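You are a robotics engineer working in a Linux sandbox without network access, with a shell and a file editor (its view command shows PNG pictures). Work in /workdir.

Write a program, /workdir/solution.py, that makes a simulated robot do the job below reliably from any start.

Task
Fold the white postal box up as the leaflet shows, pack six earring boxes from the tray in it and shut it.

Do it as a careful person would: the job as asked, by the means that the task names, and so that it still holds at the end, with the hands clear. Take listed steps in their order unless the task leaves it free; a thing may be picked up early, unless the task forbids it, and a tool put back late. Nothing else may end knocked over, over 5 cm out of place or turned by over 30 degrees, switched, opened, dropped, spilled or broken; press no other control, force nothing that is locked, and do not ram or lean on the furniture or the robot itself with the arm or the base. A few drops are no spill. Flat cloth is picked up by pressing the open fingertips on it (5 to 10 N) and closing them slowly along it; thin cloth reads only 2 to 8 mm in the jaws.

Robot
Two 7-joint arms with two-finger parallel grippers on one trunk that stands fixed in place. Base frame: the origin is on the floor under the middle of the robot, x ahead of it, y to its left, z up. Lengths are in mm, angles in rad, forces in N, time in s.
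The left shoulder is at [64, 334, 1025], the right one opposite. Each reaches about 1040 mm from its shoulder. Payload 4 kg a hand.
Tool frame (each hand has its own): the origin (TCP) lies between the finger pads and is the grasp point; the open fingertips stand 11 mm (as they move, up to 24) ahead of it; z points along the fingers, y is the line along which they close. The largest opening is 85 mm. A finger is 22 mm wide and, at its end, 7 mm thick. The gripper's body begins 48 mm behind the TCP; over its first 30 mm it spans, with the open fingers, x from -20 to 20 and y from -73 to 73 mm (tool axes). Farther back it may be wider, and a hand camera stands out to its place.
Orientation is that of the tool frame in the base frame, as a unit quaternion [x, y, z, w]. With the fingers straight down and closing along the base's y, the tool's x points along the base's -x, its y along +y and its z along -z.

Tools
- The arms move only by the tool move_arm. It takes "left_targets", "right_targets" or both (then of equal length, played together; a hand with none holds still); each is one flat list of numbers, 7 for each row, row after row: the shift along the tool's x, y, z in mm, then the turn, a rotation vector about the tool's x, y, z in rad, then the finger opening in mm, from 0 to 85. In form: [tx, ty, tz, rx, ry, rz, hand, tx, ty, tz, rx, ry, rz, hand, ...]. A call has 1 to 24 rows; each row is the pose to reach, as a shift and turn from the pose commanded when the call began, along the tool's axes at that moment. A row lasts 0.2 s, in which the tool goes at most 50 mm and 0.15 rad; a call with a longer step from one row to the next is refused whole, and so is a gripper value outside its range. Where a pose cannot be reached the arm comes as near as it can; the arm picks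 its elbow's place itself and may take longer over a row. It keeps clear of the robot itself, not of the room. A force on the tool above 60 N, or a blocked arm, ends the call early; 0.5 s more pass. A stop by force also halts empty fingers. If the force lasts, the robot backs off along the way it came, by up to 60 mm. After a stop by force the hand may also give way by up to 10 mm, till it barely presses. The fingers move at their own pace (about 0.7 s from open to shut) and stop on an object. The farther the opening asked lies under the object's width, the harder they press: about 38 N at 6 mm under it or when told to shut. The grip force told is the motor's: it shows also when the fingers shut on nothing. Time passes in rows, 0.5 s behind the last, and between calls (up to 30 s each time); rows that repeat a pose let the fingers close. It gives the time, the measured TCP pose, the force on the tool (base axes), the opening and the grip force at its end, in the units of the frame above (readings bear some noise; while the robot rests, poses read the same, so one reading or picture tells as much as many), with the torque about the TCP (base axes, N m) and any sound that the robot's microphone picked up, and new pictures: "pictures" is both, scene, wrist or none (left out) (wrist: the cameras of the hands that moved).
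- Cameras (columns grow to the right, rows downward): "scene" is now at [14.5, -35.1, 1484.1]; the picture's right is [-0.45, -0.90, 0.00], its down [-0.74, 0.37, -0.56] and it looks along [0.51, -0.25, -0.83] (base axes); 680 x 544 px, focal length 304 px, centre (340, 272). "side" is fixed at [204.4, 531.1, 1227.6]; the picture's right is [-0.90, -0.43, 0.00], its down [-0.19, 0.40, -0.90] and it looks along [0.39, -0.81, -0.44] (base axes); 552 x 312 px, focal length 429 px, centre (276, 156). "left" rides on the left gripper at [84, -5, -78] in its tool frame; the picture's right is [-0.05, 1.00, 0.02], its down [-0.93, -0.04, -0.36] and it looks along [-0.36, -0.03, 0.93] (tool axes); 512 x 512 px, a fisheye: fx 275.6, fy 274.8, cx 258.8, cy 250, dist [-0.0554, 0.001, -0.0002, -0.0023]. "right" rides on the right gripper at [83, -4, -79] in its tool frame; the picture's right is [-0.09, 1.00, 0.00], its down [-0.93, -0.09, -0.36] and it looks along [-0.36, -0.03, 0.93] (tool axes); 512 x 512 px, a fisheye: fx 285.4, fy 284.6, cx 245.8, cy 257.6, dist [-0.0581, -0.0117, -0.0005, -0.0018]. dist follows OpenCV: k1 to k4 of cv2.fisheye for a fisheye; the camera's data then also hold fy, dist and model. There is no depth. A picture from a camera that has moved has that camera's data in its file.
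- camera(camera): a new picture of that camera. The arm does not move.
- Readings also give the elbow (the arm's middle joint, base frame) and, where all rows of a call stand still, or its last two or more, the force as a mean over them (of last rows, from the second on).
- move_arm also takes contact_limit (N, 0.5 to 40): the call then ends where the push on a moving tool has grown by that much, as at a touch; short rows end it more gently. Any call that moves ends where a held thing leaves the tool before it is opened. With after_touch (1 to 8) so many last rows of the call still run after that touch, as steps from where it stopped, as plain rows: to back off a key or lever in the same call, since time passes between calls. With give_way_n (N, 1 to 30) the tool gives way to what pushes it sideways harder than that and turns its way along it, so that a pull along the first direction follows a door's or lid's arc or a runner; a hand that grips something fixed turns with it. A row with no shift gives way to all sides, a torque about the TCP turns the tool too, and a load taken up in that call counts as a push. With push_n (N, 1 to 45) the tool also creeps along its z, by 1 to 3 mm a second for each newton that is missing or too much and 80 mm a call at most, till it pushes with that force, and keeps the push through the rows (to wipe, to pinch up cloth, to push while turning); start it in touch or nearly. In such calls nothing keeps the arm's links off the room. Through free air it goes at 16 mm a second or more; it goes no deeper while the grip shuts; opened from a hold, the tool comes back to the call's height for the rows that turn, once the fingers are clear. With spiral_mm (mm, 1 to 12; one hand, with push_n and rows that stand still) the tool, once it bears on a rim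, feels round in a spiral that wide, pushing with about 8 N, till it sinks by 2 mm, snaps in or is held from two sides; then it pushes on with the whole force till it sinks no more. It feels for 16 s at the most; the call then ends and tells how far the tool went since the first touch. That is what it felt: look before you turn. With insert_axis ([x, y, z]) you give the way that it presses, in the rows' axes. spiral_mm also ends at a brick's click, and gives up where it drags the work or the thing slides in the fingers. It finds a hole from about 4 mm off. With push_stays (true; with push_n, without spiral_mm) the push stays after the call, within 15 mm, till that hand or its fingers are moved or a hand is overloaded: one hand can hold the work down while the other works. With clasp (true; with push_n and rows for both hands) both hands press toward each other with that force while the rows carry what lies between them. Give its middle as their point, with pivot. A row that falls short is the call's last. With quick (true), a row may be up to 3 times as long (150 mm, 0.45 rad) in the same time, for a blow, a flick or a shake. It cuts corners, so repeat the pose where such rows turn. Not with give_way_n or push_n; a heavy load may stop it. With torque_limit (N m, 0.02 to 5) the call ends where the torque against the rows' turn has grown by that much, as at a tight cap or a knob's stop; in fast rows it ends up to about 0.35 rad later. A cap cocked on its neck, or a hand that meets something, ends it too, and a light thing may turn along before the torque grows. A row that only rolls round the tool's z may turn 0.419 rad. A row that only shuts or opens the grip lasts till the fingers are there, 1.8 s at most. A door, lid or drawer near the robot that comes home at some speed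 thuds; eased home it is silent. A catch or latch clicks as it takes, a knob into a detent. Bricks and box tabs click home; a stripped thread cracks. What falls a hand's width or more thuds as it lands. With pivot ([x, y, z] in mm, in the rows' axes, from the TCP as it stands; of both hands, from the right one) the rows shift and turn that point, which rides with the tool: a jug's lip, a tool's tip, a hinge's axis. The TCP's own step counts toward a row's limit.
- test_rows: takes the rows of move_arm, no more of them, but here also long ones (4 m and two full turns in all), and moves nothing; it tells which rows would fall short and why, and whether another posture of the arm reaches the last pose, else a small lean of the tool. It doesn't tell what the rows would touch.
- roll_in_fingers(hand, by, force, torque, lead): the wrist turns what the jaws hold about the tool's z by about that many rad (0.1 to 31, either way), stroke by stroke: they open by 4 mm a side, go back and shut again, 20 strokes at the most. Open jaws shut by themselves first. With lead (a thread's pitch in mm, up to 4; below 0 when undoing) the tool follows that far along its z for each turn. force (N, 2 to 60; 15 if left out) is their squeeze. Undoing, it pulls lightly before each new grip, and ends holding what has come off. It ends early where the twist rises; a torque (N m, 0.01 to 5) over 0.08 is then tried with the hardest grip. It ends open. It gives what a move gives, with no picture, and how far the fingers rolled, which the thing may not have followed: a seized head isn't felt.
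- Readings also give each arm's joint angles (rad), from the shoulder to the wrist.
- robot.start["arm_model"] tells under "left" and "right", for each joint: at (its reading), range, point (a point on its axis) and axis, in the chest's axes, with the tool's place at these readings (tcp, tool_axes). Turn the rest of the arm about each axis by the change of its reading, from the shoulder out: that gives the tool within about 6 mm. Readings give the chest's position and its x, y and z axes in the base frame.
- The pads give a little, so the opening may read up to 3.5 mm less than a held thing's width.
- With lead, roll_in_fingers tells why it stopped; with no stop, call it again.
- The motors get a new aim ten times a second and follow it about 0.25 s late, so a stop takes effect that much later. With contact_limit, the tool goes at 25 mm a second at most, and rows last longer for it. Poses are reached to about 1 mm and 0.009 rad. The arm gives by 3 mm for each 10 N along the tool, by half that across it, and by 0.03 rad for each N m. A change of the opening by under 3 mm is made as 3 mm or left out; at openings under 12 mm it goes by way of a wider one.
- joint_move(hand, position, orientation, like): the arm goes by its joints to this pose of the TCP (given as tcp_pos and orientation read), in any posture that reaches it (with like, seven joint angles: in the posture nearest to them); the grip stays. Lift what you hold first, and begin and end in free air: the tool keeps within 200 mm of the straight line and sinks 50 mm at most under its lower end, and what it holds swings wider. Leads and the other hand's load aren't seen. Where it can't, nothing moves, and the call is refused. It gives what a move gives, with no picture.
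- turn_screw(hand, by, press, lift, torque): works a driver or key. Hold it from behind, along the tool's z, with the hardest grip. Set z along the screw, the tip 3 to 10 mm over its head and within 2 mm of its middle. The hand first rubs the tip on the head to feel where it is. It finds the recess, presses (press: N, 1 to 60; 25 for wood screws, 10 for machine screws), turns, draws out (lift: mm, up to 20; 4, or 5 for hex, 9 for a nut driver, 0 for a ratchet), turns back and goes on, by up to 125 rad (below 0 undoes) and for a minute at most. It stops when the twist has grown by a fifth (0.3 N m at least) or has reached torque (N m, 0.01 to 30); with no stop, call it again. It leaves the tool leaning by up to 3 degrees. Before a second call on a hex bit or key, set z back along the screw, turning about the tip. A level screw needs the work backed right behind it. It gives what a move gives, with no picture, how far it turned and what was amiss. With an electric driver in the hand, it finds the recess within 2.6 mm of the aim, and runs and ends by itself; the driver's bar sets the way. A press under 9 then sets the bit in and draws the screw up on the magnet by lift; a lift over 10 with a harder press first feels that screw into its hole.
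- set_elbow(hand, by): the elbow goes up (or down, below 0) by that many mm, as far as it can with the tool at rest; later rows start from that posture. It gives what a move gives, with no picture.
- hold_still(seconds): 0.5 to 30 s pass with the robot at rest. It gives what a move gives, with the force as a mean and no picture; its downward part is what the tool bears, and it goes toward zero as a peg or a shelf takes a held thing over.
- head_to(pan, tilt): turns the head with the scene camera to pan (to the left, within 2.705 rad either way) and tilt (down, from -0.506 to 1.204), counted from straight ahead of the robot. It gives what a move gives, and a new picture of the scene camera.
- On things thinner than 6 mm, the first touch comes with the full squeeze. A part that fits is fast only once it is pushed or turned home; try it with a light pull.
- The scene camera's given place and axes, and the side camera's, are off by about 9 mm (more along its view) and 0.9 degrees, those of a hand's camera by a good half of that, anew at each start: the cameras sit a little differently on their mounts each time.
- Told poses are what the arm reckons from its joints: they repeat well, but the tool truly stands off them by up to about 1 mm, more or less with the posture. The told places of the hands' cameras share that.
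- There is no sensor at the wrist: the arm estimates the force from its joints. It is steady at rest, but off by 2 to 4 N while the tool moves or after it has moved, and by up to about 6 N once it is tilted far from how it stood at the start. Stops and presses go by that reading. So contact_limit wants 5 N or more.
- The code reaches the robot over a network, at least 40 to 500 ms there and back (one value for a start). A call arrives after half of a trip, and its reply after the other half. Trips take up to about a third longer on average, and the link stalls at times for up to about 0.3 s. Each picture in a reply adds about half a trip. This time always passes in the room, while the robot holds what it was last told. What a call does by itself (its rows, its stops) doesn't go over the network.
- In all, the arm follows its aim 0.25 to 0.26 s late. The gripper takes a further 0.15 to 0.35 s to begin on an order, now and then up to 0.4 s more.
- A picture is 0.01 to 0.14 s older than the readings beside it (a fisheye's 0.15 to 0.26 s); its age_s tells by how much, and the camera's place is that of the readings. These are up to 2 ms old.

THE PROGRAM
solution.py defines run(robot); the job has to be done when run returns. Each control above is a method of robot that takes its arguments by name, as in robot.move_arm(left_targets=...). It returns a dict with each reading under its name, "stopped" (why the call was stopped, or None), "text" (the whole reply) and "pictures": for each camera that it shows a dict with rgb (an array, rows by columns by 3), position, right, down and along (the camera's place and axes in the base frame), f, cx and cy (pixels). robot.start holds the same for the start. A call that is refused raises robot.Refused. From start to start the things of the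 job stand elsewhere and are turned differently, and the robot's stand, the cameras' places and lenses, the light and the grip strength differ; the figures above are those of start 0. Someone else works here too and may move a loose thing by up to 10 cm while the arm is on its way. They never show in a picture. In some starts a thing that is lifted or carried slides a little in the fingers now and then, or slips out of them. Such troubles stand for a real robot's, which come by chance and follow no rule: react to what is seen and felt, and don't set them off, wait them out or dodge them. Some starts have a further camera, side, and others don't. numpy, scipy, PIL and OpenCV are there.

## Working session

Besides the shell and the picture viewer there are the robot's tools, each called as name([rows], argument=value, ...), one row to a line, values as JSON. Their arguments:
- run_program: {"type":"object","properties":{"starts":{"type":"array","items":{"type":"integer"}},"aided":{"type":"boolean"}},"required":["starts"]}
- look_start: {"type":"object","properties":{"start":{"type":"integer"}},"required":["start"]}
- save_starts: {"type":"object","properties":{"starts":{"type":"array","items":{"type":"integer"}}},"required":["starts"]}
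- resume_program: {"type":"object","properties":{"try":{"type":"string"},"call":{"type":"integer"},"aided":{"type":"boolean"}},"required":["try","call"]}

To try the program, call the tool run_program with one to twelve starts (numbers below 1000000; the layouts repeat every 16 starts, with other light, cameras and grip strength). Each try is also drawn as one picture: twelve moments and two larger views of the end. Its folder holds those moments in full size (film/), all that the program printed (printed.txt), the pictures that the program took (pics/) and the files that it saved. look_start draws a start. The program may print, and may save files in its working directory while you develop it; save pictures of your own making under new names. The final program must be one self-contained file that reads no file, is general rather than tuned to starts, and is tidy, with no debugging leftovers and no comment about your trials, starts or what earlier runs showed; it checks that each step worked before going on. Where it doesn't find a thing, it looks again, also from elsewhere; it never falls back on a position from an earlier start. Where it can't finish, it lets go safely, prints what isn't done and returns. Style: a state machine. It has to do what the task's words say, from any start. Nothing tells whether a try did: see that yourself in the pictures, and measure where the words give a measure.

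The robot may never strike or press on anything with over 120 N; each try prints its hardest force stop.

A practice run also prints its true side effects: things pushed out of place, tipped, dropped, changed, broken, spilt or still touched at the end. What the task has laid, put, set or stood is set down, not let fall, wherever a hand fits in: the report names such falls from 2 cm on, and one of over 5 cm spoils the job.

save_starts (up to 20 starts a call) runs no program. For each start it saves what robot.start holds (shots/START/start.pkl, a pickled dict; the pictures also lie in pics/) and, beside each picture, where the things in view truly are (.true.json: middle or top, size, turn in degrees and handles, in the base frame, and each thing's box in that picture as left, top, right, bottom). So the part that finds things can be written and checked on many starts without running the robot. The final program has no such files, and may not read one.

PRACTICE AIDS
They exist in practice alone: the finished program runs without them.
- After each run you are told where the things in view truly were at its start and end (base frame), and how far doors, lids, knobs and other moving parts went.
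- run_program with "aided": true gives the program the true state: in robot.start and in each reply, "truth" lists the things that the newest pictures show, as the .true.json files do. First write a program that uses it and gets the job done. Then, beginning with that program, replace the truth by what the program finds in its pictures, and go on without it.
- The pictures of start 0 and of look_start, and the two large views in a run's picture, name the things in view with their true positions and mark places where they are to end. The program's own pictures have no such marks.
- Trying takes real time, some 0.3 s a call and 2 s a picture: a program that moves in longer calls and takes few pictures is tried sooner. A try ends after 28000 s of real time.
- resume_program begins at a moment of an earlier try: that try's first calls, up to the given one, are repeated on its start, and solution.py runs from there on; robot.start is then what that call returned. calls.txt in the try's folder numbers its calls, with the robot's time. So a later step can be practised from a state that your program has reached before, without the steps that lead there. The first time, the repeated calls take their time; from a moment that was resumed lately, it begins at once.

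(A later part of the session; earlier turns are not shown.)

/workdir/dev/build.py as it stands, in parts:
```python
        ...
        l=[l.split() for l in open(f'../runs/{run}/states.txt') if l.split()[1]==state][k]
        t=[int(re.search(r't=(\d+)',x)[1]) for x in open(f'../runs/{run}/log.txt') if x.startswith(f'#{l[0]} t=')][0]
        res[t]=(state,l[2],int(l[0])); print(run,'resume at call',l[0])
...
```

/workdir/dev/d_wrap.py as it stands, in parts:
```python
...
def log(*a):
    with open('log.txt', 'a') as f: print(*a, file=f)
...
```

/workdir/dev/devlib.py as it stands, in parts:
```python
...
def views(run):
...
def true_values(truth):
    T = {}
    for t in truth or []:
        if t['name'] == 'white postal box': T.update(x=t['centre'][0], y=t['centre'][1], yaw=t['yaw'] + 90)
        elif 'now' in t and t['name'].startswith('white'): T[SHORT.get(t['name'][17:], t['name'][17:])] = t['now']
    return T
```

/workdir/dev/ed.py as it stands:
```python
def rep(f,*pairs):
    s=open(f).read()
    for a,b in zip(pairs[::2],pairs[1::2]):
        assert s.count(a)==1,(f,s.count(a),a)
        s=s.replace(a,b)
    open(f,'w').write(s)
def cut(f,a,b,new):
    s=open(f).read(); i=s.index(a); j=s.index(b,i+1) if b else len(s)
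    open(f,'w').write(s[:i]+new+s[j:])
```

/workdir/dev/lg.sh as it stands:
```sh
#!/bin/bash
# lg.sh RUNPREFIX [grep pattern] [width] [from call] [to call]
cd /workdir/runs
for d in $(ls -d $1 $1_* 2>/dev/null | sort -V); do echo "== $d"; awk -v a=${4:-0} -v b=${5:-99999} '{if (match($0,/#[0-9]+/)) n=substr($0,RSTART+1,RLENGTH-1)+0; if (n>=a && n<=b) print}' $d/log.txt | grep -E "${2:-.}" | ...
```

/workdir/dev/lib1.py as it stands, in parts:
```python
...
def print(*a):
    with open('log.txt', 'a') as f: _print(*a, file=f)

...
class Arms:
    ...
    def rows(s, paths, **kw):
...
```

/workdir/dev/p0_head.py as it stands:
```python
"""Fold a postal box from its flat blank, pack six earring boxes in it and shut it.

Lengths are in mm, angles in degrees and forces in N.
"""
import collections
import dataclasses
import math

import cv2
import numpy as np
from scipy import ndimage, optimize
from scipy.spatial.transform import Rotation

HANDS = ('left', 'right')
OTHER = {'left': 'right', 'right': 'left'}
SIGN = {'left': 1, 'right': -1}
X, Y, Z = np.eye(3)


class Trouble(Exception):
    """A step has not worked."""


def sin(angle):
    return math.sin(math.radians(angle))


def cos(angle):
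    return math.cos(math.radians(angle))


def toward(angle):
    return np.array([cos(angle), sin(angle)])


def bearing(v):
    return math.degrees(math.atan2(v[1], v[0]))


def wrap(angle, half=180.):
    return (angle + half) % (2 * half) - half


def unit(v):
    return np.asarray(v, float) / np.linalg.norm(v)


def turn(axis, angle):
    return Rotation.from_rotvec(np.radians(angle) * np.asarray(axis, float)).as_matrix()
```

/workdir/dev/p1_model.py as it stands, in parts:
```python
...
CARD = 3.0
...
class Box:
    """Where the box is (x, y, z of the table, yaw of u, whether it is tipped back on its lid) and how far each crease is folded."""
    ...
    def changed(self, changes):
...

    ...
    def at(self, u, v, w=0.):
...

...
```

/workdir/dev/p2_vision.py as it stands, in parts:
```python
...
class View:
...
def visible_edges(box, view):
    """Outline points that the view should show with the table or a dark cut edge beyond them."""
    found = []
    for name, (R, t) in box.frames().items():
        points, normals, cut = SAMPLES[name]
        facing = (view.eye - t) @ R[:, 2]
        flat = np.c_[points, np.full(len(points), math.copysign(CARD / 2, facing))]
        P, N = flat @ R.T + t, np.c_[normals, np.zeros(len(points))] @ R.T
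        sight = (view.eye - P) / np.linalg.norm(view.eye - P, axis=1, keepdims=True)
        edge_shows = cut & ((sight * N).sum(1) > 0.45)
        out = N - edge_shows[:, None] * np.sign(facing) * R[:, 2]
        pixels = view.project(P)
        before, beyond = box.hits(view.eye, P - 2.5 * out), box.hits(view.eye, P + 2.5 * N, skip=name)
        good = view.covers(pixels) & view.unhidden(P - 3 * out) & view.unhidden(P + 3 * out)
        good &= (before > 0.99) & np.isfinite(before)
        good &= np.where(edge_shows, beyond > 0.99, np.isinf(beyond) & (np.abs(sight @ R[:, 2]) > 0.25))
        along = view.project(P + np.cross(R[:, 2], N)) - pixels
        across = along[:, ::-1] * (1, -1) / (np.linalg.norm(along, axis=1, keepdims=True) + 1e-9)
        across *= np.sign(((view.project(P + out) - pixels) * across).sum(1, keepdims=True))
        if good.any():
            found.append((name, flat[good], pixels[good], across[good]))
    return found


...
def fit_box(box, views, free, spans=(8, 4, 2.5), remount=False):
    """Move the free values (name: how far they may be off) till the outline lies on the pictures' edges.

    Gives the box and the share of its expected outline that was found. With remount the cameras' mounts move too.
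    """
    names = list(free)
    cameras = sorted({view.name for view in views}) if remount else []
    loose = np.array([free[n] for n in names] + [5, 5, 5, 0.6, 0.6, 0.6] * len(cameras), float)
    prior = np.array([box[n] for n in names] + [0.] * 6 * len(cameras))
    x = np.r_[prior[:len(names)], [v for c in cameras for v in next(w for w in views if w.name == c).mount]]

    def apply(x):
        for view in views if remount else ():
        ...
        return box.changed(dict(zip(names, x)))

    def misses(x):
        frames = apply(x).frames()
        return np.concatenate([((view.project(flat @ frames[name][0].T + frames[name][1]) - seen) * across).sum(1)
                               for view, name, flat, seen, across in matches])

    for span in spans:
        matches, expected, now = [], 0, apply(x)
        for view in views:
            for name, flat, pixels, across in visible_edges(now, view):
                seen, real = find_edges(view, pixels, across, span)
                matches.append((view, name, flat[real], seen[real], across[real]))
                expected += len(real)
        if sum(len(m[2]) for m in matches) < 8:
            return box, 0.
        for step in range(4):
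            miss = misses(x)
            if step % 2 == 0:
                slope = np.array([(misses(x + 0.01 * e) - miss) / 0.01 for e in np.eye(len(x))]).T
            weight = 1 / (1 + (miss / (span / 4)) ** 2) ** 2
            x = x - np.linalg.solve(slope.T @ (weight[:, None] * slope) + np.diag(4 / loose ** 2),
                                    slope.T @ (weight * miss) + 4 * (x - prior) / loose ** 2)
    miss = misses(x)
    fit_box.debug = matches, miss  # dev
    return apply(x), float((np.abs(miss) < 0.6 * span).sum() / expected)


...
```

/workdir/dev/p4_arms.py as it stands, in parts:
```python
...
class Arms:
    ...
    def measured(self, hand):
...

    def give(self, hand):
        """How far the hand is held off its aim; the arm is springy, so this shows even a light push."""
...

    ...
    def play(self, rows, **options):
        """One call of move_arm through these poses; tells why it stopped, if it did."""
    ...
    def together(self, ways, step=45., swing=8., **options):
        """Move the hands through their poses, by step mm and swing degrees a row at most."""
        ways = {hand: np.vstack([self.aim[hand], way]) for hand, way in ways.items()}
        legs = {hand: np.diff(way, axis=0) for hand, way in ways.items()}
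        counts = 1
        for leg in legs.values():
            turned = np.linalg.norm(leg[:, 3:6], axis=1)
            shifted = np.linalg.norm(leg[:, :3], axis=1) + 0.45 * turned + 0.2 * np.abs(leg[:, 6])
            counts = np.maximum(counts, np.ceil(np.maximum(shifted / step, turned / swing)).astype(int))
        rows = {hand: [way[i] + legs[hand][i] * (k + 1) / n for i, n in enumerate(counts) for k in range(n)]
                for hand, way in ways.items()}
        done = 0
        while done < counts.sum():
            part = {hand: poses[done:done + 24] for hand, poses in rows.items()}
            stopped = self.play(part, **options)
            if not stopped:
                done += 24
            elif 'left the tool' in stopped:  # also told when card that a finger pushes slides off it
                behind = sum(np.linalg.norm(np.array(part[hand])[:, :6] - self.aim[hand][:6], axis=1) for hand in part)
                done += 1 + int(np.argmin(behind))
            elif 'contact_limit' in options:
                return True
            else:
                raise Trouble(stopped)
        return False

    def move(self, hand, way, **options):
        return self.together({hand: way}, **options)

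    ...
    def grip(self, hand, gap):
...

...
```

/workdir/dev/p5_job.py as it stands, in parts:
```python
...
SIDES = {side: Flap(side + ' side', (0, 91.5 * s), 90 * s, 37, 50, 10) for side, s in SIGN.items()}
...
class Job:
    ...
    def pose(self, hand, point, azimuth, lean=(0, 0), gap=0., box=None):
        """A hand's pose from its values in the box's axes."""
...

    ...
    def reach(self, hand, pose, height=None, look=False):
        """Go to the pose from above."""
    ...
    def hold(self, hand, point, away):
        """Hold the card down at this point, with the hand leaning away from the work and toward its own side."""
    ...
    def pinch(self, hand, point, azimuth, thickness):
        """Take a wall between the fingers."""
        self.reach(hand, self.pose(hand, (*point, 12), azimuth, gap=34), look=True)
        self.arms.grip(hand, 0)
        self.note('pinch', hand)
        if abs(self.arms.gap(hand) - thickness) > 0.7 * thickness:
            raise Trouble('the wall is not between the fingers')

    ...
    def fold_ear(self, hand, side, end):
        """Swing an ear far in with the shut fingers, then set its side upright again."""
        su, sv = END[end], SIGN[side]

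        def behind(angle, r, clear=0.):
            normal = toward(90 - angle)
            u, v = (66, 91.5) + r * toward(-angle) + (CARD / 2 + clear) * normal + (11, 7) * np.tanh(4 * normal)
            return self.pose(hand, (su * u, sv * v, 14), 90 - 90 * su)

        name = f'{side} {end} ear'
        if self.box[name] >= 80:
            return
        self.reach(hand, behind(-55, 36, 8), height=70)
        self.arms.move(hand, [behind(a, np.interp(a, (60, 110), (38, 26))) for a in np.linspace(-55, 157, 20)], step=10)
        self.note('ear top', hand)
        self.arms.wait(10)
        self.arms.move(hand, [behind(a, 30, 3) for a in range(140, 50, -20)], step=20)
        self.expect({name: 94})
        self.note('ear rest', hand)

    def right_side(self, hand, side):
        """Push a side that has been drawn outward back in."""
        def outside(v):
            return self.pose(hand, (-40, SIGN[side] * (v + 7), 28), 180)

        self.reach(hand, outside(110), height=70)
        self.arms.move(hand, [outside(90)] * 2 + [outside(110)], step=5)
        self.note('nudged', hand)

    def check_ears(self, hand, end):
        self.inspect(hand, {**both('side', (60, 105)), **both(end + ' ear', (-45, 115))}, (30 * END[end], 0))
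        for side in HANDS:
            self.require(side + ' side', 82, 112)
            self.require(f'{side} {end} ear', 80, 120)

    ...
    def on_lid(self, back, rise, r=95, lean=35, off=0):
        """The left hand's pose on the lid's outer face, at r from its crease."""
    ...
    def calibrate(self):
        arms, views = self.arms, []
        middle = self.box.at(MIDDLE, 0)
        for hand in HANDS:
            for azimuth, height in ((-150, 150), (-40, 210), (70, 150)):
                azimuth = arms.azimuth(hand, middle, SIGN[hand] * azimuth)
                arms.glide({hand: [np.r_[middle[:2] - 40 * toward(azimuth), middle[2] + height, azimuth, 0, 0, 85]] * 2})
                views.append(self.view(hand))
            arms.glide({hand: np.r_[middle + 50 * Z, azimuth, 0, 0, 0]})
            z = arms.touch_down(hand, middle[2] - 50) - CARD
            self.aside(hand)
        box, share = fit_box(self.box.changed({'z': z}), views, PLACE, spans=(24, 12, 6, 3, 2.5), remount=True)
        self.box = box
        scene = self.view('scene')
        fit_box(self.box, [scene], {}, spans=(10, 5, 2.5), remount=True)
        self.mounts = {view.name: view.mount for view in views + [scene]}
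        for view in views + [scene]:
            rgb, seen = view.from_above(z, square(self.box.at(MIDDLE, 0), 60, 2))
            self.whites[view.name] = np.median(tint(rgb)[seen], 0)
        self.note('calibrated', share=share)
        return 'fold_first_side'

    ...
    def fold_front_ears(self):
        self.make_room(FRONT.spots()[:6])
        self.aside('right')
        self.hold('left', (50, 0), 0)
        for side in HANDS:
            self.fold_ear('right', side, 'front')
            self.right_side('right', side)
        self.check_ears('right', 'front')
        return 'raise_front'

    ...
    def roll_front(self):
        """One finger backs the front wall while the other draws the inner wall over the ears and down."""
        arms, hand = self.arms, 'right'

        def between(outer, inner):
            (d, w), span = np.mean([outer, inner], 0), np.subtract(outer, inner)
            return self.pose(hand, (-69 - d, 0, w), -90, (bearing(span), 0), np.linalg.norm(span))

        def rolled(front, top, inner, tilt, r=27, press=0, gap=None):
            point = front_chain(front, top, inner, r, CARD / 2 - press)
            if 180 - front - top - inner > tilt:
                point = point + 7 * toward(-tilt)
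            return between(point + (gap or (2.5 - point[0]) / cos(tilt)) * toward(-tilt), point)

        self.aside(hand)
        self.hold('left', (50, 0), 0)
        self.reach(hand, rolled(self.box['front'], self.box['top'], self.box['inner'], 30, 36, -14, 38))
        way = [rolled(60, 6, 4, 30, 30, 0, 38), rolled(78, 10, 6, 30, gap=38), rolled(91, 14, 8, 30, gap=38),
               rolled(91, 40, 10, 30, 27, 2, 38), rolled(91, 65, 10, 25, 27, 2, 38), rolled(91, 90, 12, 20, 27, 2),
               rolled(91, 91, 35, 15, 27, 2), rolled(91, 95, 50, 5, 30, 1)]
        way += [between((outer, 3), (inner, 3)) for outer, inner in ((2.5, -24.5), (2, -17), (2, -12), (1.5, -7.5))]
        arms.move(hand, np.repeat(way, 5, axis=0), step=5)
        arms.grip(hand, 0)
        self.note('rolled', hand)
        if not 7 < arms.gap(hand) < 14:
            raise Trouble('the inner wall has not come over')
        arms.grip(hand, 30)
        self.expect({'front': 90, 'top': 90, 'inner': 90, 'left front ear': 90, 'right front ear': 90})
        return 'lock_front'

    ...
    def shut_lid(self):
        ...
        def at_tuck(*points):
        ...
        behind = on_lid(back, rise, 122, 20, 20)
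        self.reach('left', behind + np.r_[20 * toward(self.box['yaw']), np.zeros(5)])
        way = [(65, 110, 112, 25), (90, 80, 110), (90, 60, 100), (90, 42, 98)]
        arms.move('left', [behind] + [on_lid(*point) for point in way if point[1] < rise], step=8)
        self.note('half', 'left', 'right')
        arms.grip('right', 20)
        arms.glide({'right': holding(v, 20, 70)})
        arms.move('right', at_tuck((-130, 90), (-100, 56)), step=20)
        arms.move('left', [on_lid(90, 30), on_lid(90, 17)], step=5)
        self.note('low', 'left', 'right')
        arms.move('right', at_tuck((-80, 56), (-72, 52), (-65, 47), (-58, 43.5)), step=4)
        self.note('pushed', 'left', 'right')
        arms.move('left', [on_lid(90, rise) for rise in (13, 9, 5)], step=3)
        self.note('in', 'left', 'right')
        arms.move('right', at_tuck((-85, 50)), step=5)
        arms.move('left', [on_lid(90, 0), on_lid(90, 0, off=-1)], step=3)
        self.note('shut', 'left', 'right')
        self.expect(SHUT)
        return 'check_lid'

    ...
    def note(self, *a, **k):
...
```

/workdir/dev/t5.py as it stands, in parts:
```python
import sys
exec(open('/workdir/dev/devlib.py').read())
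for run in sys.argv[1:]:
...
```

```bash
cd /workdir/dev; ./lg.sh 048_start6 'ear rest|nudged|inspect|front|lift' 220 110 172;  ./lg.sh 048_start8 'ear rest|nudged|inspect|front|lift' 220 135 175; sed -n '176,186p' ../runs/048_start6/calls.txt | cut -c1-200
```

```text
== 048_start6
#122 ear rest | r [-96.4 74.4 14.8] e=[0.1 -0.5 0.8] f=[1.2 1.2 0.4] g=0 || {y=-60 lfe=96}
#126 nudged | r [-40.4 117.2 28.7] e=[-0.3 -0.4 0.7] f=[0.9 1.2 0.2] g=0 || {ls=92.5}
#131 ear rest | r [-96.6 -75.6 13.8] e=[1.1 -0.8 -0.2] f=[0 1.1 0.6] g=0 || {rfe=93.2}
#134 nudged | r [-40.7 -117 27.9] e=[0 -0.7 -0.1] f=[-1.1 0.5 0.8] g=0 || {rs=95.2 rfe=95}
#140 inspect shares=[0.76] angles={ls=92 rs=94.1 lfe=97 rfe=96} ERR -0.5,1.4,-0.4
#140 STATE name=raise_front ERR 0.5,-1.1,-0.6
#157 first | r [-163.9 -0.5 5 ] e=[0.5 -0.7 -0 ] f=[0.4 0.6 1.5] g=40.3 || {inner=1.40 top=1.30 front=1.20}
#158 lift | r [-120.6 -0.2 65.1] e=[0.1 -2 -0.8] f=[-0.6 -3.8 1.9] g=40.8 || {inner=8.2 top=9.8 front=51.1}
#159 front | r [-151.9 -0.2 45.9] e=[0.2 -0.3 -0.1] f=[-0.2 1.2 0.5] g=40.3 || {inner=1.40 top=1.40 front=39.6}
#165 inspect shares=[0.74] angles={front=40.1 inner=0.03 ls=92.7 rs=94.3} ERR -1.2,0.3,-0.6
#165 STATE name=roll_front ERR 0.5,-0.2,-0.8
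== 048_start8
#135 nudged | r [-40.3 -117.7 27.9] e=[0.7 -0.3 -0.1] f=[0.5 -0.7 -2.1] g=0 || {rs=86.9}
#141 inspect shares=[0.79] angles={ls=95.9 rs=86.2 lfe=96 rfe=93.3} ERR -1.3,2.5,0.8
#141 STATE name=raise_front ERR -0.2,0.6,0.4
#159 first | r [-162.7 0.6 4.9] e=[-0.6 0.5 -0.1] f=[0.8 -0.1 -1.2] g=40.5 || {y=-55 inner=1.40 top=1.40 front=1.20}
#160 lift | r [-119.8 -0.1 65.6] e=[0.1 -1.2 -0.3] f=[0.3 -3.6 0.6] g=40.5 || {inner=9.4 top=10.8 front=50.7 ls=90.8}
#161 front | r [-151.1 0.7 45.4] e=[-0.7 0.5 -0.6] f=[0.6 0.8 -1.3] g=40.5 || {inner=1.40 top=1.40 front=39.9}
#167 inspect shares=[0.86] angles={front=41.1 inner=-1.25 ls=91.7 rs=86.1} ERR -0.4,-0.1,0.5
#167 STATE name=roll_front ERR -0.1,-0,0.3
176 390.5 s move_arm
177 392.5 s move_arm
178 393.3 s move_arm
179 398.8 s move_arm
180 404.2 s move_arm
181 409.9 s move_arm
182 414.7 s move_arm
183 420.9 s move_arm
184 422.6 s move_arm
185 424.1 s move_arm
186 425.7 s move_arm
```

```bash
cd /workdir/dev; cat > /tmp/e.py <<'EOF'
import sys; sys.path.insert(0,'/workdir/dev')
from ed import *
f='/workdir/dev/p5_job.py'
rep(f,"""        arms.move(hand, np.repeat(way, 5, axis=0), step=5)
""","""        for i, w in enumerate(way[:-1]): arms.move(hand, [w] * 5, step=5); self.note(f'roll{i}', hand)  # dev
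        way = way[-1:]  # dev
        arms.move(hand, np.repeat(way, 5, axis=0), step=5)
""")
EOF
python3 /tmp/e.py && ./build.py --maxt 0 --resume 048_start6 roll_front --stop lock_front --peek roll6:left,roll7:left,roll8:left
```

```text
048_start6 resume at call 165
```

resume_program(try="048_start6", call=165, aided=true)

```text
start 6: the program ran to its end; ended at 428 s after 32 calls; force stops 0; side effects: post box is still touched; post box front is still touched; post box inner is still touched; picture: runs/049_start6/film.png
truly, at the start (base frame, mm): white postal box middle [444.0, -15.0, 736.0], turned -102.0 degrees; earring box middle [650.0, -321.0, 747.0], turned -96.0 degrees; white postal box inside top [446.0, -16.0, 738.0], turned -102.0 degrees; earring box middle [577.0, -262.0, 747.0], turned -82.0 degrees; earring box middle [653.0, -251.0, 747.0], turned -142.0 degrees; earring box middle [497.0, -304.0, 747.0], turned 122.0 degrees; earring box middle [526.0, -367.0, 747.0], turned -119.0 degrees; earring box middle [594.0, -353.0, 747.0], turned 123.0 degrees; white postal box front wall middle [358.0, 3.0, 736.0], turned to -0.0 degrees (shut 90.0, open 0.0); white postal box wall top middle [337.0, 7.0, 736.0], turned to -0.0 degrees (shut 90.0, open 0.0); white postal box inner wall middle [316.0, 12.0, 736.0], turned to 0.0 degrees (shut 90.0, open 0.0); white postal box left front ear middle [380.0, 110.0, 736.0], turned to 0.0 degrees (shut 90.0, open 0.0); white postal box left side middle [467.0, 92.0, 736.0], turned to 0.0 degrees (shut 90.0, open 0.0); white postal box right front ear middle [335.0, -105.0, 736.0], turned to 0.0 degrees (shut 90.0, open 0.0); white postal box right side middle [422.0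, -123.0, 736.0], turned to 0.0 degrees (shut 90.0, open 0.0); white postal box back wall middle [530.0, -33.0, 736.0], turned to -0.0 degrees (shut 90.0, open 0.0)
truly, at the end (base frame, mm): white postal box middle [444.0, -63.0, 736.0], turned -1.0 degrees; earring box middle [650.0, -321.0, 747.0], turned -96.0 degrees; white postal box inside top [444.0, -61.0, 738.0], turned -1.0 degrees; earring box middle [577.0, -262.0, 747.0], turned -82.0 degrees; earring box middle [653.0, -251.0, 747.0], turned -142.0 degrees; earring box middle [497.0, -304.0, 747.0], turned 122.0 degrees; earring box middle [526.0, -367.0, 747.0], turned -119.0 degrees; earring box middle [594.0, -353.0, 747.0], turned 123.0 degrees; white postal box front wall middle [442.0, -134.0, 755.0], turned to 81.8 degrees (shut 90.0, open 0.0); white postal box wall top middle [442.0, -134.0, 774.0], turned to 76.6 degrees (shut 90.0, open 0.0); white postal box inner wall middle [443.0, -112.0, 777.0], turned to 17.1 degrees (shut 90.0, open 0.0); white postal box back wall middle [446.0, 25.0, 736.0], turned to 0.1 degrees (shut 90.0, open 0.0); white postal box left front ear middle [374.0, -124.0, 754.0], turned to 96.0 degrees (shut 90.0, open 0.0); white postal box right front ear middle [510.0, -128.0, 753.0], turned to 93.8 degrees (shut 90.0, open 0.0); white postal box left back ear middle [343.0, 23.0, 755.0], turned to -35.2 degrees (shut 90.0, open 0.0); white postal box right back ear middle [550.0, 17.0, 755.0], turned to -38.7 degrees (shut 90.0, open 0.0)
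truly, parts that move: white postal box front wall turns from 90 (shut) to 0 (open) degrees: -0 at the start, -0 to 91 on the way, 81.8 at the end; white postal box wall top turns from 90 (shut) to 0 (open) degrees: -0 at the start, -0 to 76.6 on the way, 76.6 at the end; white postal box inner wall turns from 90 (shut) to 0 (open) degrees: 0 at the start, 0 to 24 on the way, 17.1 at the end; white postal box left front ear turns from 90 (shut) to 0 (open) degrees: 0 at the start, -65.1 to 161.6 on the way, 96 at the end; white postal box left side turns from 90 (shut) to 0 (open) degrees: 0 at the start, 0 to 156.1 on the way, 92.5 at the end; white postal box right front ear turns from 90 (shut) to 0 (open) degrees: 0 at the start, -69.6 to 157.1 on the way, 93.8 at the end; white postal box right side turns from 90 (shut) to 0 (open) degrees: 0 at the start, 0 to 157.5 on the way, 95.1 at the end; white postal box back wall turns from 90 (shut) to 0 (open) degrees: -0 at the start, -0.2 to 0.1 on the way, 0.1 at the end
roll_front: the inner wall has not come over
```

```bash
cd /workdir/dev; ./lg.sh 049 'roll' 220
```

```text
== 049_start6
#165 STATE name=roll_front ERR 0.5,-0.2,-0.8 || {x=443 y=-61 z=735 yaw=89 lfe=96 inner=1.40 ls=92.5 top=1.40 front=39.6 lbe=-35.2 rfe=95 rs=95.1}
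#178 roll0 | r [-124.6 -0.8 54.4] e=[0.8 -0.5 0.7] f=[-0.1 -2.7 0.4] g=38.5 || {front=63.3}
#179 roll1 | r [-99.2 -0.6 60.6] e=[0.6 -0.2 2.8] f=[0 -3.8 4.1] g=38.7 || {inner=3.8 top=4.9 front=81}
#180 roll2 | r [-81.5 -0.3 58.6] e=[0.2 -1.3 1.9] f=[0.3 -5.4 4.4] g=38.5 || {inner=7.6 top=9.8 front=91}
#181 roll3 | r [-66.8 -0.2 49.5] e=[0.2 -1.1 2.9] f=[0.4 -4.9 4.9] g=38.7 || {x=444 top=35.8 inner=12.5}
#182 roll4 | r [-54.4 -0.4 41.6] e=[0.4 -0.7 2.6] f=[0.4 -3.5 5.4] g=39.5 || {top=60}
#183 roll5 | r [-52.7 -0.6 33.3] e=[0.6 1.1 7.9] f=[-2.3 -3.7 14 ] g=40 || {top=69 inner=24}
#184 roll6 | r [-54.4 -0.6 34.9] e=[0 0 0] f=[-6.1 -4.9 34.5] g=34.3
#188 roll7 | r [-61.3 -1.5 10 ] e=[1.4 -3 -2.1] f=[2.7 -4.9 -0.6] g=37.7 || {top=66.5 front=84.4 inner=15.6 rfe=93.8}
#191 roll8 | r [-60.6 -1.2 6.7] e=[1.1 -2.7 3.7] f=[-0.6 -4.8 11.7] g=38.5 || {top=69.5 front=89.6}
#194 roll9 | r [-60.9 -1.6 5.9] e=[1.6 0.5 2.9] f=[0 0 10] g=38.7 || {top=71 front=88.5}
#195 roll10 | r [-63.9 -1.4 5.3] e=[1.4 0.1 2.3] f=[0.2 0.6 9.1] g=38.7 || {front=84.1 top=74.6 inner=16.5}
#197 rolled | r [-65.5 -1.5 5.3] e=[1.5 0.5 2.3] f=[0.2 0.2 9.7] g=38.7 || {y=-63 front=81.8 top=76.6}
 at [('roll_front', 1248)]
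```

```bash
cd /workdir/dev; cat > tr.py <<'EOF'
"""tr.py RUNPREFIX 'tag regex' names… : true values at these tags"""
import sys,re,glob
for d in sorted(x for p in sys.argv[1].split(',') for x in glob.glob(f'/workdir/runs/{p}_*')+glob.glob(f'/workdir/runs/{p}')):
    T={};out=[]
    for l in open(d+'/log.txt'):
        if '||' in l: T.update({a:float(b) for a,b in re.findall(r'(\w+)=(-?[\d.]+)',l.split('||')[1])})
        m=re.match(r'#(\d+) t=\d+ ('+sys.argv[2]+')',l)
        if m: out.append(m[2].replace('STATE name=','')[:10]+':'+'/'.join(f'{T.get(n,0):.0f}' for n in sys.argv[3:]))
    print(d.split('/')[-1],' '.join(out))
EOF
python3 tr.py 048,045,046 'STATE name=fold_front_ears|ear rest|nudged|rolled|locked|STATE name=fold_far' ls rs
```

```text
045_start14 fold_front:90/87 ear rest:82/87 nudged:92/87 ear rest:92/77 nudged:92/95 rolled:92/87 locked:92/88
045_start2 fold_front:90/87 ear rest:82/87 nudged:92/87 ear rest:92/77 nudged:92/95 rolled:92/88 locked:92/88
045_start4 fold_front:93/90 ear rest:80/90 nudged:92/90 ear rest:92/81 nudged:92/92 rolled:92/92 locked:92/92
045_start7 fold_front:90/87 ear rest:82/87 nudged:92/87 ear rest:92/76 nudged:92/95
046_start1 fold_front:90/87 ear rest:80/87 nudged:92/87 ear rest:92/76 nudged:92/95 rolled:92/87 locked:92/89 ear rest:92/89 nudged:92/89 ear rest:92/89 nudged:92/92 fold_far:92/92
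046_start14 fold_front:90/88 ear rest:82/88 nudged:92/88 ear rest:92/78 nudged:92/95 rolled:92/88 locked:92/88 ear rest:92/89 nudged:92/89 ear rest:92/89 nudged:92/91 fold_far:92/91
046_start7 fold_front:90/87 ear rest:81/87 nudged:92/87 ear rest:92/78 nudged:92/95 rolled:92/87 locked:92/88 ear rest:92/88 nudged:92/88 ear rest:92/88 nudged:92/88 nudged:92/92 fold_far:92/92
048_start1 fold_front:90/87 ear rest:82/87 nudged:92/87 ear rest:92/78 nudged:92/95 rolled:92/87 locked:92/89 ear rest:92/89 ear rest:92/89 fold_far:92/89
048_start3 fold_front:93/90 ear rest:82/90 nudged:92/90 ear rest:92/81 nudged:92/92 rolled:92/92 locked:92/92 ear rest:92/92 ear rest:92/92 fold_far:92/92
048_start5 fold_front:90/87 ear rest:81/87 nudged:92/87 ear rest:92/79 nudged:92/95 rolled:92/87 locked:92/89 ear rest:92/89 ear rest:92/89 fold_far:92/89
048_start6 fold_front:93/90 ear rest:81/90 nudged:92/90 ear rest:92/80 nudged:92/95 rolled:92/95 rolled:92/94 locked:92/92 ear rest:92/92 ear rest:92/92 fold_far:92/92
048_start7 fold_front:90/87 ear rest:83/87 nudged:92/87 ear rest:92/76 nudged:92/95 rolled:92/87 locked:92/89 ear rest:92/89 ear rest:92/89 fold_far:92/89
048_start8 fold_front:90/87 ear rest:80/87 nudged:95/87 ear rest:95/78 nudged:95/87 rolled:91/87 locked:91/89 ear rest:91/89 ear rest:91/89 fold_far:91/89
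```

```bash
cd /workdir/dev; cat > /tmp/e.py <<'EOF'
import sys; sys.path.insert(0,'/workdir/dev')
from ed import *
f='/workdir/dev/p5_job.py'
rep(f,"""        self.arms.move(hand, [outside(90)] * 2 + [outside(110)], step=5)
""","""        for d in (99, 97, 95, 93.5, 92): self.arms.move(hand, [outside(d)] * 2, step=5); self.note(f'nud{d}', hand); self.arms.move(hand, [outside(110)], step=5); self.note(f'nudoff', hand)  # dev
        return  # dev
        self.arms.move(hand, [outside(90)] * 2 + [outside(110)], step=5)
""")
EOF
python3 /tmp/e.py && ./build.py --maxt 0 --resume 048_start6 fold_front_ears --stop lock_front
```

```text
048_start6 resume at call 104
```

resume_program(try="048_start6", call=104, aided=true)

```text
start 6: the program ran to its end; ended at 452 s after 108 calls; force stops 0; side effects: post box is still touched; post box front is still touched; post box inner is still touched; picture: runs/050_start6/film.png
truly, at the start (base frame, mm): white postal box middle [444.0, -15.0, 736.0], turned -102.0 degrees; earring box middle [650.0, -321.0, 747.0], turned -96.0 degrees; white postal box inside top [446.0, -16.0, 738.0], turned -102.0 degrees; earring box middle [577.0, -262.0, 747.0], turned -82.0 degrees; earring box middle [653.0, -251.0, 747.0], turned -142.0 degrees; earring box middle [497.0, -304.0, 747.0], turned 122.0 degrees; earring box middle [526.0, -367.0, 747.0], turned -119.0 degrees; earring box middle [594.0, -353.0, 747.0], turned 123.0 degrees; white postal box front wall middle [358.0, 3.0, 736.0], turned to -0.0 degrees (shut 90.0, open 0.0); white postal box wall top middle [337.0, 7.0, 736.0], turned to -0.0 degrees (shut 90.0, open 0.0); white postal box inner wall middle [316.0, 12.0, 736.0], turned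 to 0.0 degrees (shut 90.0, open 0.0); white postal box left front ear middle [380.0, 110.0, 736.0], turned to 0.0 degrees (shut 90.0, open 0.0); white postal box left side middle [467.0, 92.0, 736.0], turned to 0.0 degrees (shut 90.0, open 0.0); white postal box right front ear middle [335.0, -105.0, 736.0], turned to 0.0 degrees (shut 90.0, open 0.0); white postal box right side middle [422.0, -123.0, 736.0], turned to 0.0 degrees (shut 90.0, open 0.0); white postal box back wall middle [530.0, -33.0, 736.0], turned to -0.0 degrees (shut 90.0, open 0.0)
truly, at the end (base frame, mm): white postal box middle [443.0, -63.0, 736.0], turned -1.0 degrees; earring box middle [650.0, -321.0, 747.0], turned -96.0 degrees; white postal box inside top [443.0, -62.0, 738.0], turned -1.0 degrees; earring box middle [577.0, -262.0, 747.0], turned -82.0 degrees; earring box middle [653.0, -251.0, 747.0], turned -142.0 degrees; earring box middle [497.0, -304.0, 747.0], turned 122.0 degrees; earring box middle [526.0, -367.0, 747.0], turned -119.0 degrees; earring box middle [594.0, -353.0, 747.0], turned 123.0 degrees; white postal box front wall middle [441.0, -135.0, 755.0], turned to 81.5 degrees (shut 90.0, open 0.0); white postal box wall top middle [441.0, -134.0, 774.0], turned to 80.8 degrees (shut 90.0, open 0.0); white postal box inner wall middle [442.0, -113.0, 776.0], turned to 15.6 degrees (shut 90.0, open 0.0); white postal box back wall middle [445.0, 25.0, 736.0], turned to 0.0 degrees (shut 90.0, open 0.0); white postal box left front ear middle [374.0, -125.0, 754.0], turned to 96.3 degrees (shut 90.0, open 0.0); white postal box right front ear middle [509.0, -129.0, 753.0], turned to 93.9 degrees (shut 90.0, open 0.0); white postal box left back ear middle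 [342.0, 22.0, 755.0], turned to -35.2 degrees (shut 90.0, open 0.0); white postal box right back ear middle [549.0, 16.0, 755.0], turned to -38.7 degrees (shut 90.0, open 0.0)
truly, parts that move: white postal box front wall turns from 90 (shut) to 0 (open) degrees: -0 at the start, -0 to 91 on the way, 81.5 at the end; white postal box wall top turns from 90 (shut) to 0 (open) degrees: -0 at the start, -0 to 81.5 on the way, 80.8 at the end; white postal box inner wall turns from 90 (shut) to 0 (open) degrees: 0 at the start, 0 to 23.5 on the way, 15.6 at the end; white postal box left front ear turns from 90 (shut) to 0 (open) degrees: 0 at the start, -65.1 to 162.3 on the way, 96.3 at the end; white postal box left side turns from 90 (shut) to 0 (open) degrees: 0 at the start, 0 to 156.1 on the way, 92.5 at the end; white postal box right front ear turns from 90 (shut) to 0 (open) degrees: 0 at the start, -69.6 to 158.1 on the way, 93.9 at the end; white postal box right side turns from 90 (shut) to 0 (open) degrees: 0 at the start, 0 to 157.5 on the way, 95.1 at the end; white postal box back wall turns from 90 (shut) to 0 (open) degrees: -0 at the start, -0.2 to -0 on the way, 0 at the end
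roll_front: the inner wall has not come over
```

```bash
cd /workdir/dev; python3 tr.py 050 'ear top|ear rest|nud\S*' ls lfe lbe; python3 tr.py 050 'ear top|ear rest|nud\S*' rs rfe rbe; python3 tr.py 050 'roll\S*' front top inner ls rs
```

```text
050_start6 ear top:81/162/-35 ear rest:81/96/-35 nud99:88/96/-35 nudoff:88/96/-35 nud97:90/96/-35 nudoff:90/96/-35 nud95:92/96/-35 nudoff:92/96/-35 nud93.5:92/96/-35 nudoff:92/96/-35 nud92:92/96/-35 nudoff:92/96/-35 ear top:92/96/-35 ear rest:92/96/-35 nud99:92/96/-35 nudoff:92/96/-35 nud97:92/96/-35 nudoff:92/96/-35 nud95:92/96/-35 nudoff:92/96/-35 nud93.5:92/96/-35 nudoff:92/96/-35 nud92:92/96/-35 nudoff:92/96/-35
050_start6 ear top:90/0/-39 ear rest:90/0/-39 nud99:90/0/-39 nudoff:90/0/-39 nud97:90/0/-39 nudoff:90/0/-39 nud95:90/0/-39 nudoff:90/0/-39 nud93.5:90/0/-39 nudoff:90/0/-39 nud92:90/0/-39 nudoff:90/0/-39 ear top:83/158/-39 ear rest:83/94/-39 nud99:92/94/-39 nudoff:92/94/-39 nud97:94/94/-39 nudoff:94/94/-39 nud95:94/94/-39 nudoff:94/94/-39 nud93.5:94/94/-39 nudoff:94/94/-39 nud92:95/95/-39 nudoff:95/95/-39
050_start6 roll0:63/1/1/92/95 roll1:81/6/4/92/95 roll2:91/10/8/92/95 roll3:91/37/12/92/95 roll4:91/62/12/92/95 roll5:91/69/24/92/95 roll6:91/69/24/92/95 roll7:80/80/17/92/95 roll8:85/82/17/92/95 roll9:85/82/15/92/95 roll10:85/82/15/92/95 rolled:82/82/15/92/95
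```

```bash
cd /workdir/dev; cat > /tmp/e.py <<'EOF'
import sys; sys.path.insert(0,'/workdir/dev')
from ed import *
f='/workdir/dev/p5_job.py'
cut(f,"    def right_side(","    def check_ears",'''    def right_side(self, hand, side):
        """Set a side that has been drawn aside upright again, by a pinch."""
        self.reach(hand, self.pose(hand, (-38, SIDES[side].crease[1], 14), 180, gap=34), height=70)
        self.arms.grip(hand, 0)
        self.note('nudge', hand)
        self.arms.grip(hand, 20)
        self.note('nudged', hand)

''')
rep(f,'''        """Swing an ear far in with the shut fingers, then set its side upright again."""''','''        """Swing an ear far in with the shut fingers."""''',
"""        self.hold('left', (50, 0), 0)
        self.reach(hand, rolled(""","""        self.hold('left', (50, 0), 0)
        if self.failures[self.state]:
            for side in HANDS:
                self.right_side(hand, side)
        self.reach(hand, rolled(""")
cut(f,"        way = [rolled(60, 6, 4","        arms.grip(hand, 0)\n        self.note('rolled'",'''        way = [rolled(60, 6, 4, 30, 30, 0, 38), rolled(78, 10, 6, 30, gap=38), rolled(91, 14, 8, 30, gap=38),
               rolled(91, 40, 10, 30, 27, 2, 38), rolled(91, 65, 10, 25, 27, 2, 38), rolled(91, 90, 12, 20, 27, 2)]
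        arms.move(hand, np.repeat(way, 5, axis=0), step=5)
        self.note('half rolled', hand)
        if arms.give(hand)[2] > 7:
            raise Trouble('the inner wall is caught')
        way = [rolled(91, 91, 35, 15, 27, 2), rolled(91, 95, 50, 5, 30, 1)]
        way += [between((outer, 3), (inner, 3)) for outer, inner in ((2.5, -24.5), (2, -17), (2, -12), (1.5, -7.5))]
        arms.move(hand, np.repeat(way, 5, axis=0), step=5)
''')
cut(f,"        arms.move('left', [on_lid(90, 30), on_lid(90, 17)], step=5)","        arms.move('right', at_tuck((-85, 50)), step=5)",'''        for u in (-55.5, -53, -50.5):
            arms.move('left', on_lid(90, 19), step=5)
            self.note('low', 'left', 'right')
            arms.move('right', at_tuck((-80, 56), (-72, 52), (-65, 47), (u, 43.5)), step=4)
            self.note('pushed', 'left', 'right')
            arms.move('left', [on_lid(90, rise) for rise in (13, 9, 5)], step=3)
            self.note('in', 'left', 'right')
            if arms.give('left')[2] < 6.5:
                break
        else:
            raise Trouble('the flap does not go in')
''')
rep(f,"""        for hand in HANDS:
            arms.aim[hand] = arms.measured(hand)
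            if self.box""","""        for hand in sorted(HANDS, key=arms.gap, reverse=True):
            arms.aim[hand] = arms.measured(hand)
            if self.box""")
f='/workdir/dev/p4_arms.py'
cut(f,"        done = 0\n","    def move(",'''        for done in range(0, counts.sum(), 24):
            part = {hand: poses[done:done + 24] for hand, poses in rows.items()}
            stopped = self.play(part, **options)
            if stopped and 'left the tool' in stopped:  # also told when card that a finger pushes slides off it
                behind = sum(np.linalg.norm(np.array(part[hand])[:, :6] - self.aim[hand][:6], axis=1) for hand in part)
                rest = min(done + np.argmin(behind) + 1, counts.sum() - 1)
                return self.together({hand: poses[rest:] for hand, poses in rows.items()}, step, swing, **options)
            if stopped and 'contact_limit' in options:
                return True
            if stopped:
                raise Trouble(stopped)
        return False

''')
EOF
python3 /tmp/e.py; grep -n "# dev" p5_job.py; python3 sv.py 048_start6 | tail -1 | cut -c250-; python3 sv.py 048_start6 599 048_start8 551
```

```text
30r 442r 445r 450r 460r 471r 474r 479r 491r 502r 505r 510r 520r 531r 534r 539r 550r 562r 566s 569r 573r 599s 602s 605s 608s 611s 614s 617s 620s 623s 626s 629s 632s
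599 0.6 [0.3, 0.6, -0.5]
551 0.61 [0.7, 1.2, 0.1]
```

View /tmp/m.png

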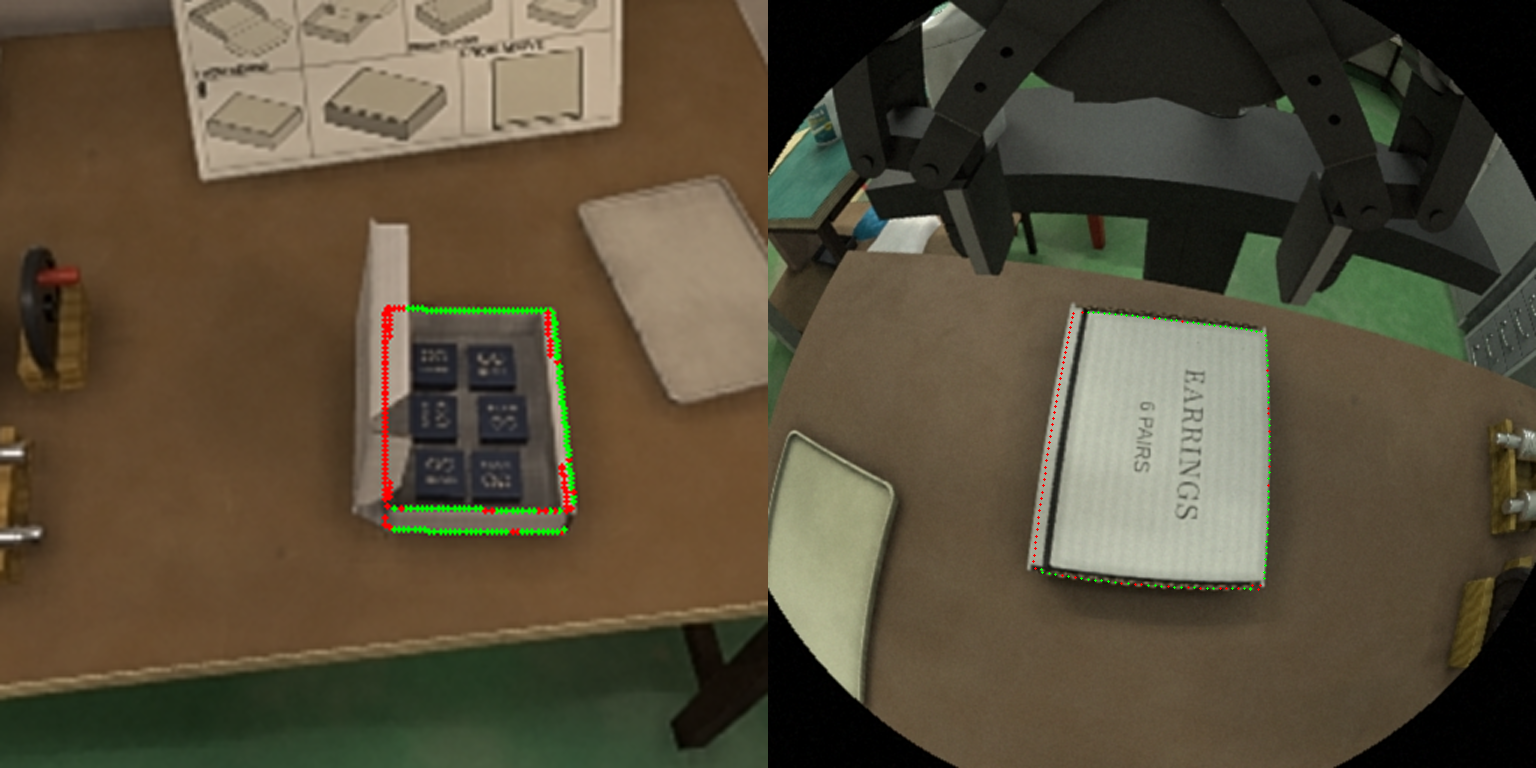

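```bash
cd /workdir/dev; cat > t7.py <<'EOF'
"""accuracy and shares of inspect-like views"""
import sys
exec(open('/workdir/dev/devlib.py').read())
import re, collections
PLACE = {'x': 20, 'y': 20, 'yaw': 5}
res=collections.defaultdict(list)
for run in sorted(glob.glob('/workdir/runs/%s_*'%sys.argv[1])):
    run=run.split('/')[-1]
    tags={}
    for l in open(f'/workdir/runs/{run}/log.txt'):
        m=re.match(r'#(\d+) t=\d+ (inspect|confirm)',l)
        if m: tags[int(m[1])]=m[2]
    cnt=collections.Counter()
    for d in views(run):
        if d['n'] not in tags: continue
        k=(d['state'],tags[d['n']]); cnt[k]+=1
        if cnt[k]>2: continue
        T=true_values(d['truth'])
        if 'x' not in T: continue
        box=Box(**d['box'])
        if tags[d['n']]=='inspect':
            box=box.changed({**T,'on lid':0})
            def fit(b):
                b,_=fit_box(b,[d['view']],PLACE,spans=(16,8,4)); return fit_box(b,[d['view']],PLACE,spans=(8,4,2.5))
        else:
            free = {'x': 3, 'y': 3, 'yaw': 1, **{name: 3 for name in ('left side', 'right side', 'back') if box[name]}}
            fit=lambda b: fit_box(b,[d['view']],free,spans=(12,6,4))
        b,sh=fit(box)
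        e=turn(Z,-T['yaw'])[:2,:2]@[b['x']-T['x'],b['y']-T['y']]
        wrong=0
        if '-w' in sys.argv:
          for du,dv in ((35,0),(-35,0),(0,35),(0,-35)):
            p=b.at(du,dv); w,s=fit(b.changed({'x':p[0],'y':p[1]}))
            if np.linalg.norm(w.at(0,0)-b.at(0,0))>6 and (tags[d['n']]=='inspect' or np.linalg.norm(w.at(0,0)-p)<8): wrong=max(wrong,s)
        if np.abs(e).max()<15: res[k].append((sh,*e,wrong))
for k,v in res.items():
    v=np.array(v); print(f'{k[0]:17}{k[1]:8} n={len(v):2} share {v[:,0].min():.2f} {v[:,0].mean():.2f} wrong {v[:,3].max():.2f} u {v[:,1].mean():+.1f}±{v[:,1].std():.1f} v {v[:,2].mean():+.1f}±{v[:,2].std():.1f}')
EOF
time python3 t7.py 048 -w
```

```text
fold_first_side  confirm  n= 6 share 0.82 0.91 wrong 0.35 u +0.4±0.4 v -0.0±0.7
fold_first_side  inspect  n= 6 share 0.79 0.84 wrong 0.36 u +0.4±0.8 v -0.3±0.8
fold_second_side confirm  n=12 share 0.83 0.90 wrong 0.55 u +0.3±0.8 v -0.6±0.8
fold_second_side inspect  n=12 share 0.75 0.83 wrong 0.31 u +0.0±0.9 v -0.2±0.5
fold_front_ears  confirm  n= 6 share 0.80 0.87 wrong 0.35 u +0.0±0.5 v -0.3±0.7
fold_front_ears  inspect  n= 6 share 0.72 0.79 wrong 0.28 u -0.3±0.7 v -0.4±0.4
raise_front      confirm  n= 6 share 0.72 0.84 wrong 0.40 u +0.0±0.9 v -0.0±0.7
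raise_front      inspect  n= 6 share 0.74 0.78 wrong 0.29 u +0.2±0.6 v -0.4±0.4
roll_front       confirm  n= 7 share 0.73 0.85 wrong 0.38 u +0.1±0.8 v -0.3±0.7
lock_front       inspect  n= 6 share 0.66 0.73 wrong 0.35 u -1.3±0.6 v -0.2±0.3
fold_back_ears   confirm  n= 9 share 0.69 0.80 wrong 0.50 u +0.6±1.2 v +0.1±0.9
fold_back_ears   inspect  n= 9 share 0.68 0.72 wrong 0.32 u -0.8±0.8 v -0.1±0.5
raise_back       confirm  n= 6 share 0.68 0.80 wrong 0.41 u -1.7±0.6 v +0.5±0.6
raise_back       inspect  n= 6 share 0.66 0.69 wrong 0.31 u -0.6±0.6 v +0.1±0.5
fold_far_wing    confirm  n= 7 share 0.77 0.88 wrong 0.49 u -1.6±0.5 v +0.5±0.9
fold_far_wing    inspect  n= 7 share 0.57 0.69 wrong 0.33 u -0.7±1.0 v +0.3±0.4
fold_near_wing   confirm  n= 6 share 0.82 0.85 wrong 0.29 u -1.5±0.8 v +0.1±0.7
fold_near_wing   inspect  n= 6 share 0.66 0.71 wrong 0.36 u -1.1±0.9 v +0.1±0.6
fold_tuck        confirm  n= 7 share 0.66 0.71 wrong 0.54 u -2.2±1.1 v +0.8±0.6
fold_tuck        inspect  n= 7 share 0.61 0.68 wrong 0.37 u -0.6±0.9 v +0.2±0.6
pick_case        inspect  n=12 share 0.46 0.58 wrong 0.36 u -1.3±0.4 v +0.3±0.7
place_case       confirm  n=10 share 0.66 0.79 wrong 0.85 u -1.0±0.7 v +1.2±1.1
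shut_lid         inspect  n= 3 share 0.55 0.64 wrong 0.31 u -0.1±0.3 v +0.5±0.3
shut_lid         confirm  n= 3 share 0.72 0.80 wrong 0.61 u -0.3±0.7 v +0.3±0.6
check_lid        inspect  n= 2 share 0.35 0.36 wrong 0.39 u -0.1±0.7 v +1.6±2.0
real	4m14.595s
user	4m12.369s
sys	0m0.472s
```

```bash
cd /workdir/dev; cat > /tmp/e.py <<'EOF'
import sys; sys.path.insert(0,'/workdir/dev')
from ed import *
f='/workdir/dev/p2_vision.py'
rep(f,"flat = np.c_[points, np.full(","flat = np.c_[points + CARD / 2 * normals * ~cut[:, None], np.full(",
"matches, expected, now = [], 0, apply(x)","matches, expected, now = [], np.zeros((2, 2)), apply(x)",
"expected += len(real)","expected += across.T @ across",
"""    miss = misses(x)
    fit_box.debug = matches, miss  # dev
    return apply(x), float((np.abs(miss) < 0.6 * span).sum() / expected)
""","""    across = np.vstack([match[4] for match in matches])[np.abs(misses(x)) < 0.6 * span]
    few = 5 * np.eye(2)
    return apply(x), linalg.eigvalsh(across.T @ across + few * len(across) / expected.trace(), expected + few)[0]
""",
"""    Gives the box and the share of its expected outline that was found. With remount the cameras' mounts move too.
""","""    Gives the box and the share of its outline that was found, among the edges that run the worst way.
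    With remount the cameras' mounts move too.
""")
rep('/workdir/dev/p0_head.py',"import ndimage, optimize","import linalg, ndimage, optimize")
EOF
python3 /tmp/e.py; time python3 t7.py 048 -w
```

```text
fold_first_side  confirm  n= 6 share 0.79 0.89 wrong 0.15 u +0.4±0.4 v -0.0±0.7
fold_first_side  inspect  n= 6 share 0.77 0.81 wrong 0.12 u +0.4±0.7 v -0.3±0.8
fold_second_side confirm  n=12 share 0.72 0.86 wrong 0.41 u +0.3±0.7 v -0.6±0.8
fold_second_side inspect  n=12 share 0.64 0.79 wrong 0.15 u +0.0±0.9 v -0.2±0.5
fold_front_ears  confirm  n= 6 share 0.77 0.83 wrong 0.22 u +0.0±0.5 v -0.3±0.7
fold_front_ears  inspect  n= 6 share 0.72 0.77 wrong 0.18 u -0.3±0.7 v -0.4±0.3
raise_front      confirm  n= 6 share 0.65 0.78 wrong 0.27 u +0.0±0.9 v -0.0±0.7
raise_front      inspect  n= 6 share 0.67 0.75 wrong 0.14 u +0.2±0.6 v -0.4±0.4
roll_front       confirm  n= 7 share 0.64 0.82 wrong 0.25 u +0.1±0.8 v -0.3±0.7
lock_front       inspect  n= 6 share 0.61 0.76 wrong 0.17 u +0.1±0.6 v -0.1±0.3
fold_back_ears   confirm  n= 9 share 0.53 0.71 wrong 0.42 u +1.3±0.9 v +0.2±0.9
fold_back_ears   inspect  n= 9 share 0.64 0.71 wrong 0.20 u -0.0±0.7 v -0.0±0.5
raise_back       confirm  n= 6 share 0.64 0.80 wrong 0.11 u -0.6±0.2 v +0.5±0.6
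raise_back       inspect  n= 6 share 0.50 0.55 wrong 0.26 u -0.3±0.6 v +0.1±0.5
fold_far_wing    confirm  n= 7 share 0.75 0.85 wrong 0.12 u -1.4±0.9 v +0.7±0.8
fold_far_wing    inspect  n= 7 share 0.52 0.56 wrong 0.27 u -0.4±0.9 v +0.3±0.4
fold_near_wing   confirm  n= 6 share 0.77 0.81 wrong 0.16 u -1.5±0.8 v +0.0±0.8
fold_near_wing   inspect  n= 6 share 0.51 0.55 wrong 0.33 u -0.9±0.9 v +0.1±0.7
fold_tuck        confirm  n= 7 share 0.49 0.57 wrong 0.26 u -0.5±1.4 v +0.6±0.6
fold_tuck        inspect  n= 7 share 0.49 0.56 wrong 0.30 u -0.3±0.7 v +0.2±0.6
pick_case        inspect  n=12 share 0.43 0.54 wrong 0.24 u +0.1±0.4 v +0.4±0.6
place_case       confirm  n=10 share 0.56 0.70 wrong 0.54 u +0.5±0.7 v +1.2±0.9
shut_lid         inspect  n= 3 share 0.52 0.55 wrong 0.28 u -0.1±0.4 v +0.5±0.4
shut_lid         confirm  n= 3 share 0.67 0.76 wrong 0.62 u +0.3±0.3 v +0.4±0.3
check_lid        inspect  n= 2 share 0.35 0.47 wrong 0.14 u +0.1±0.3 v +2.5±1.1
real	4m25.501s
user	4m21.398s
sys	0m0.389s
```

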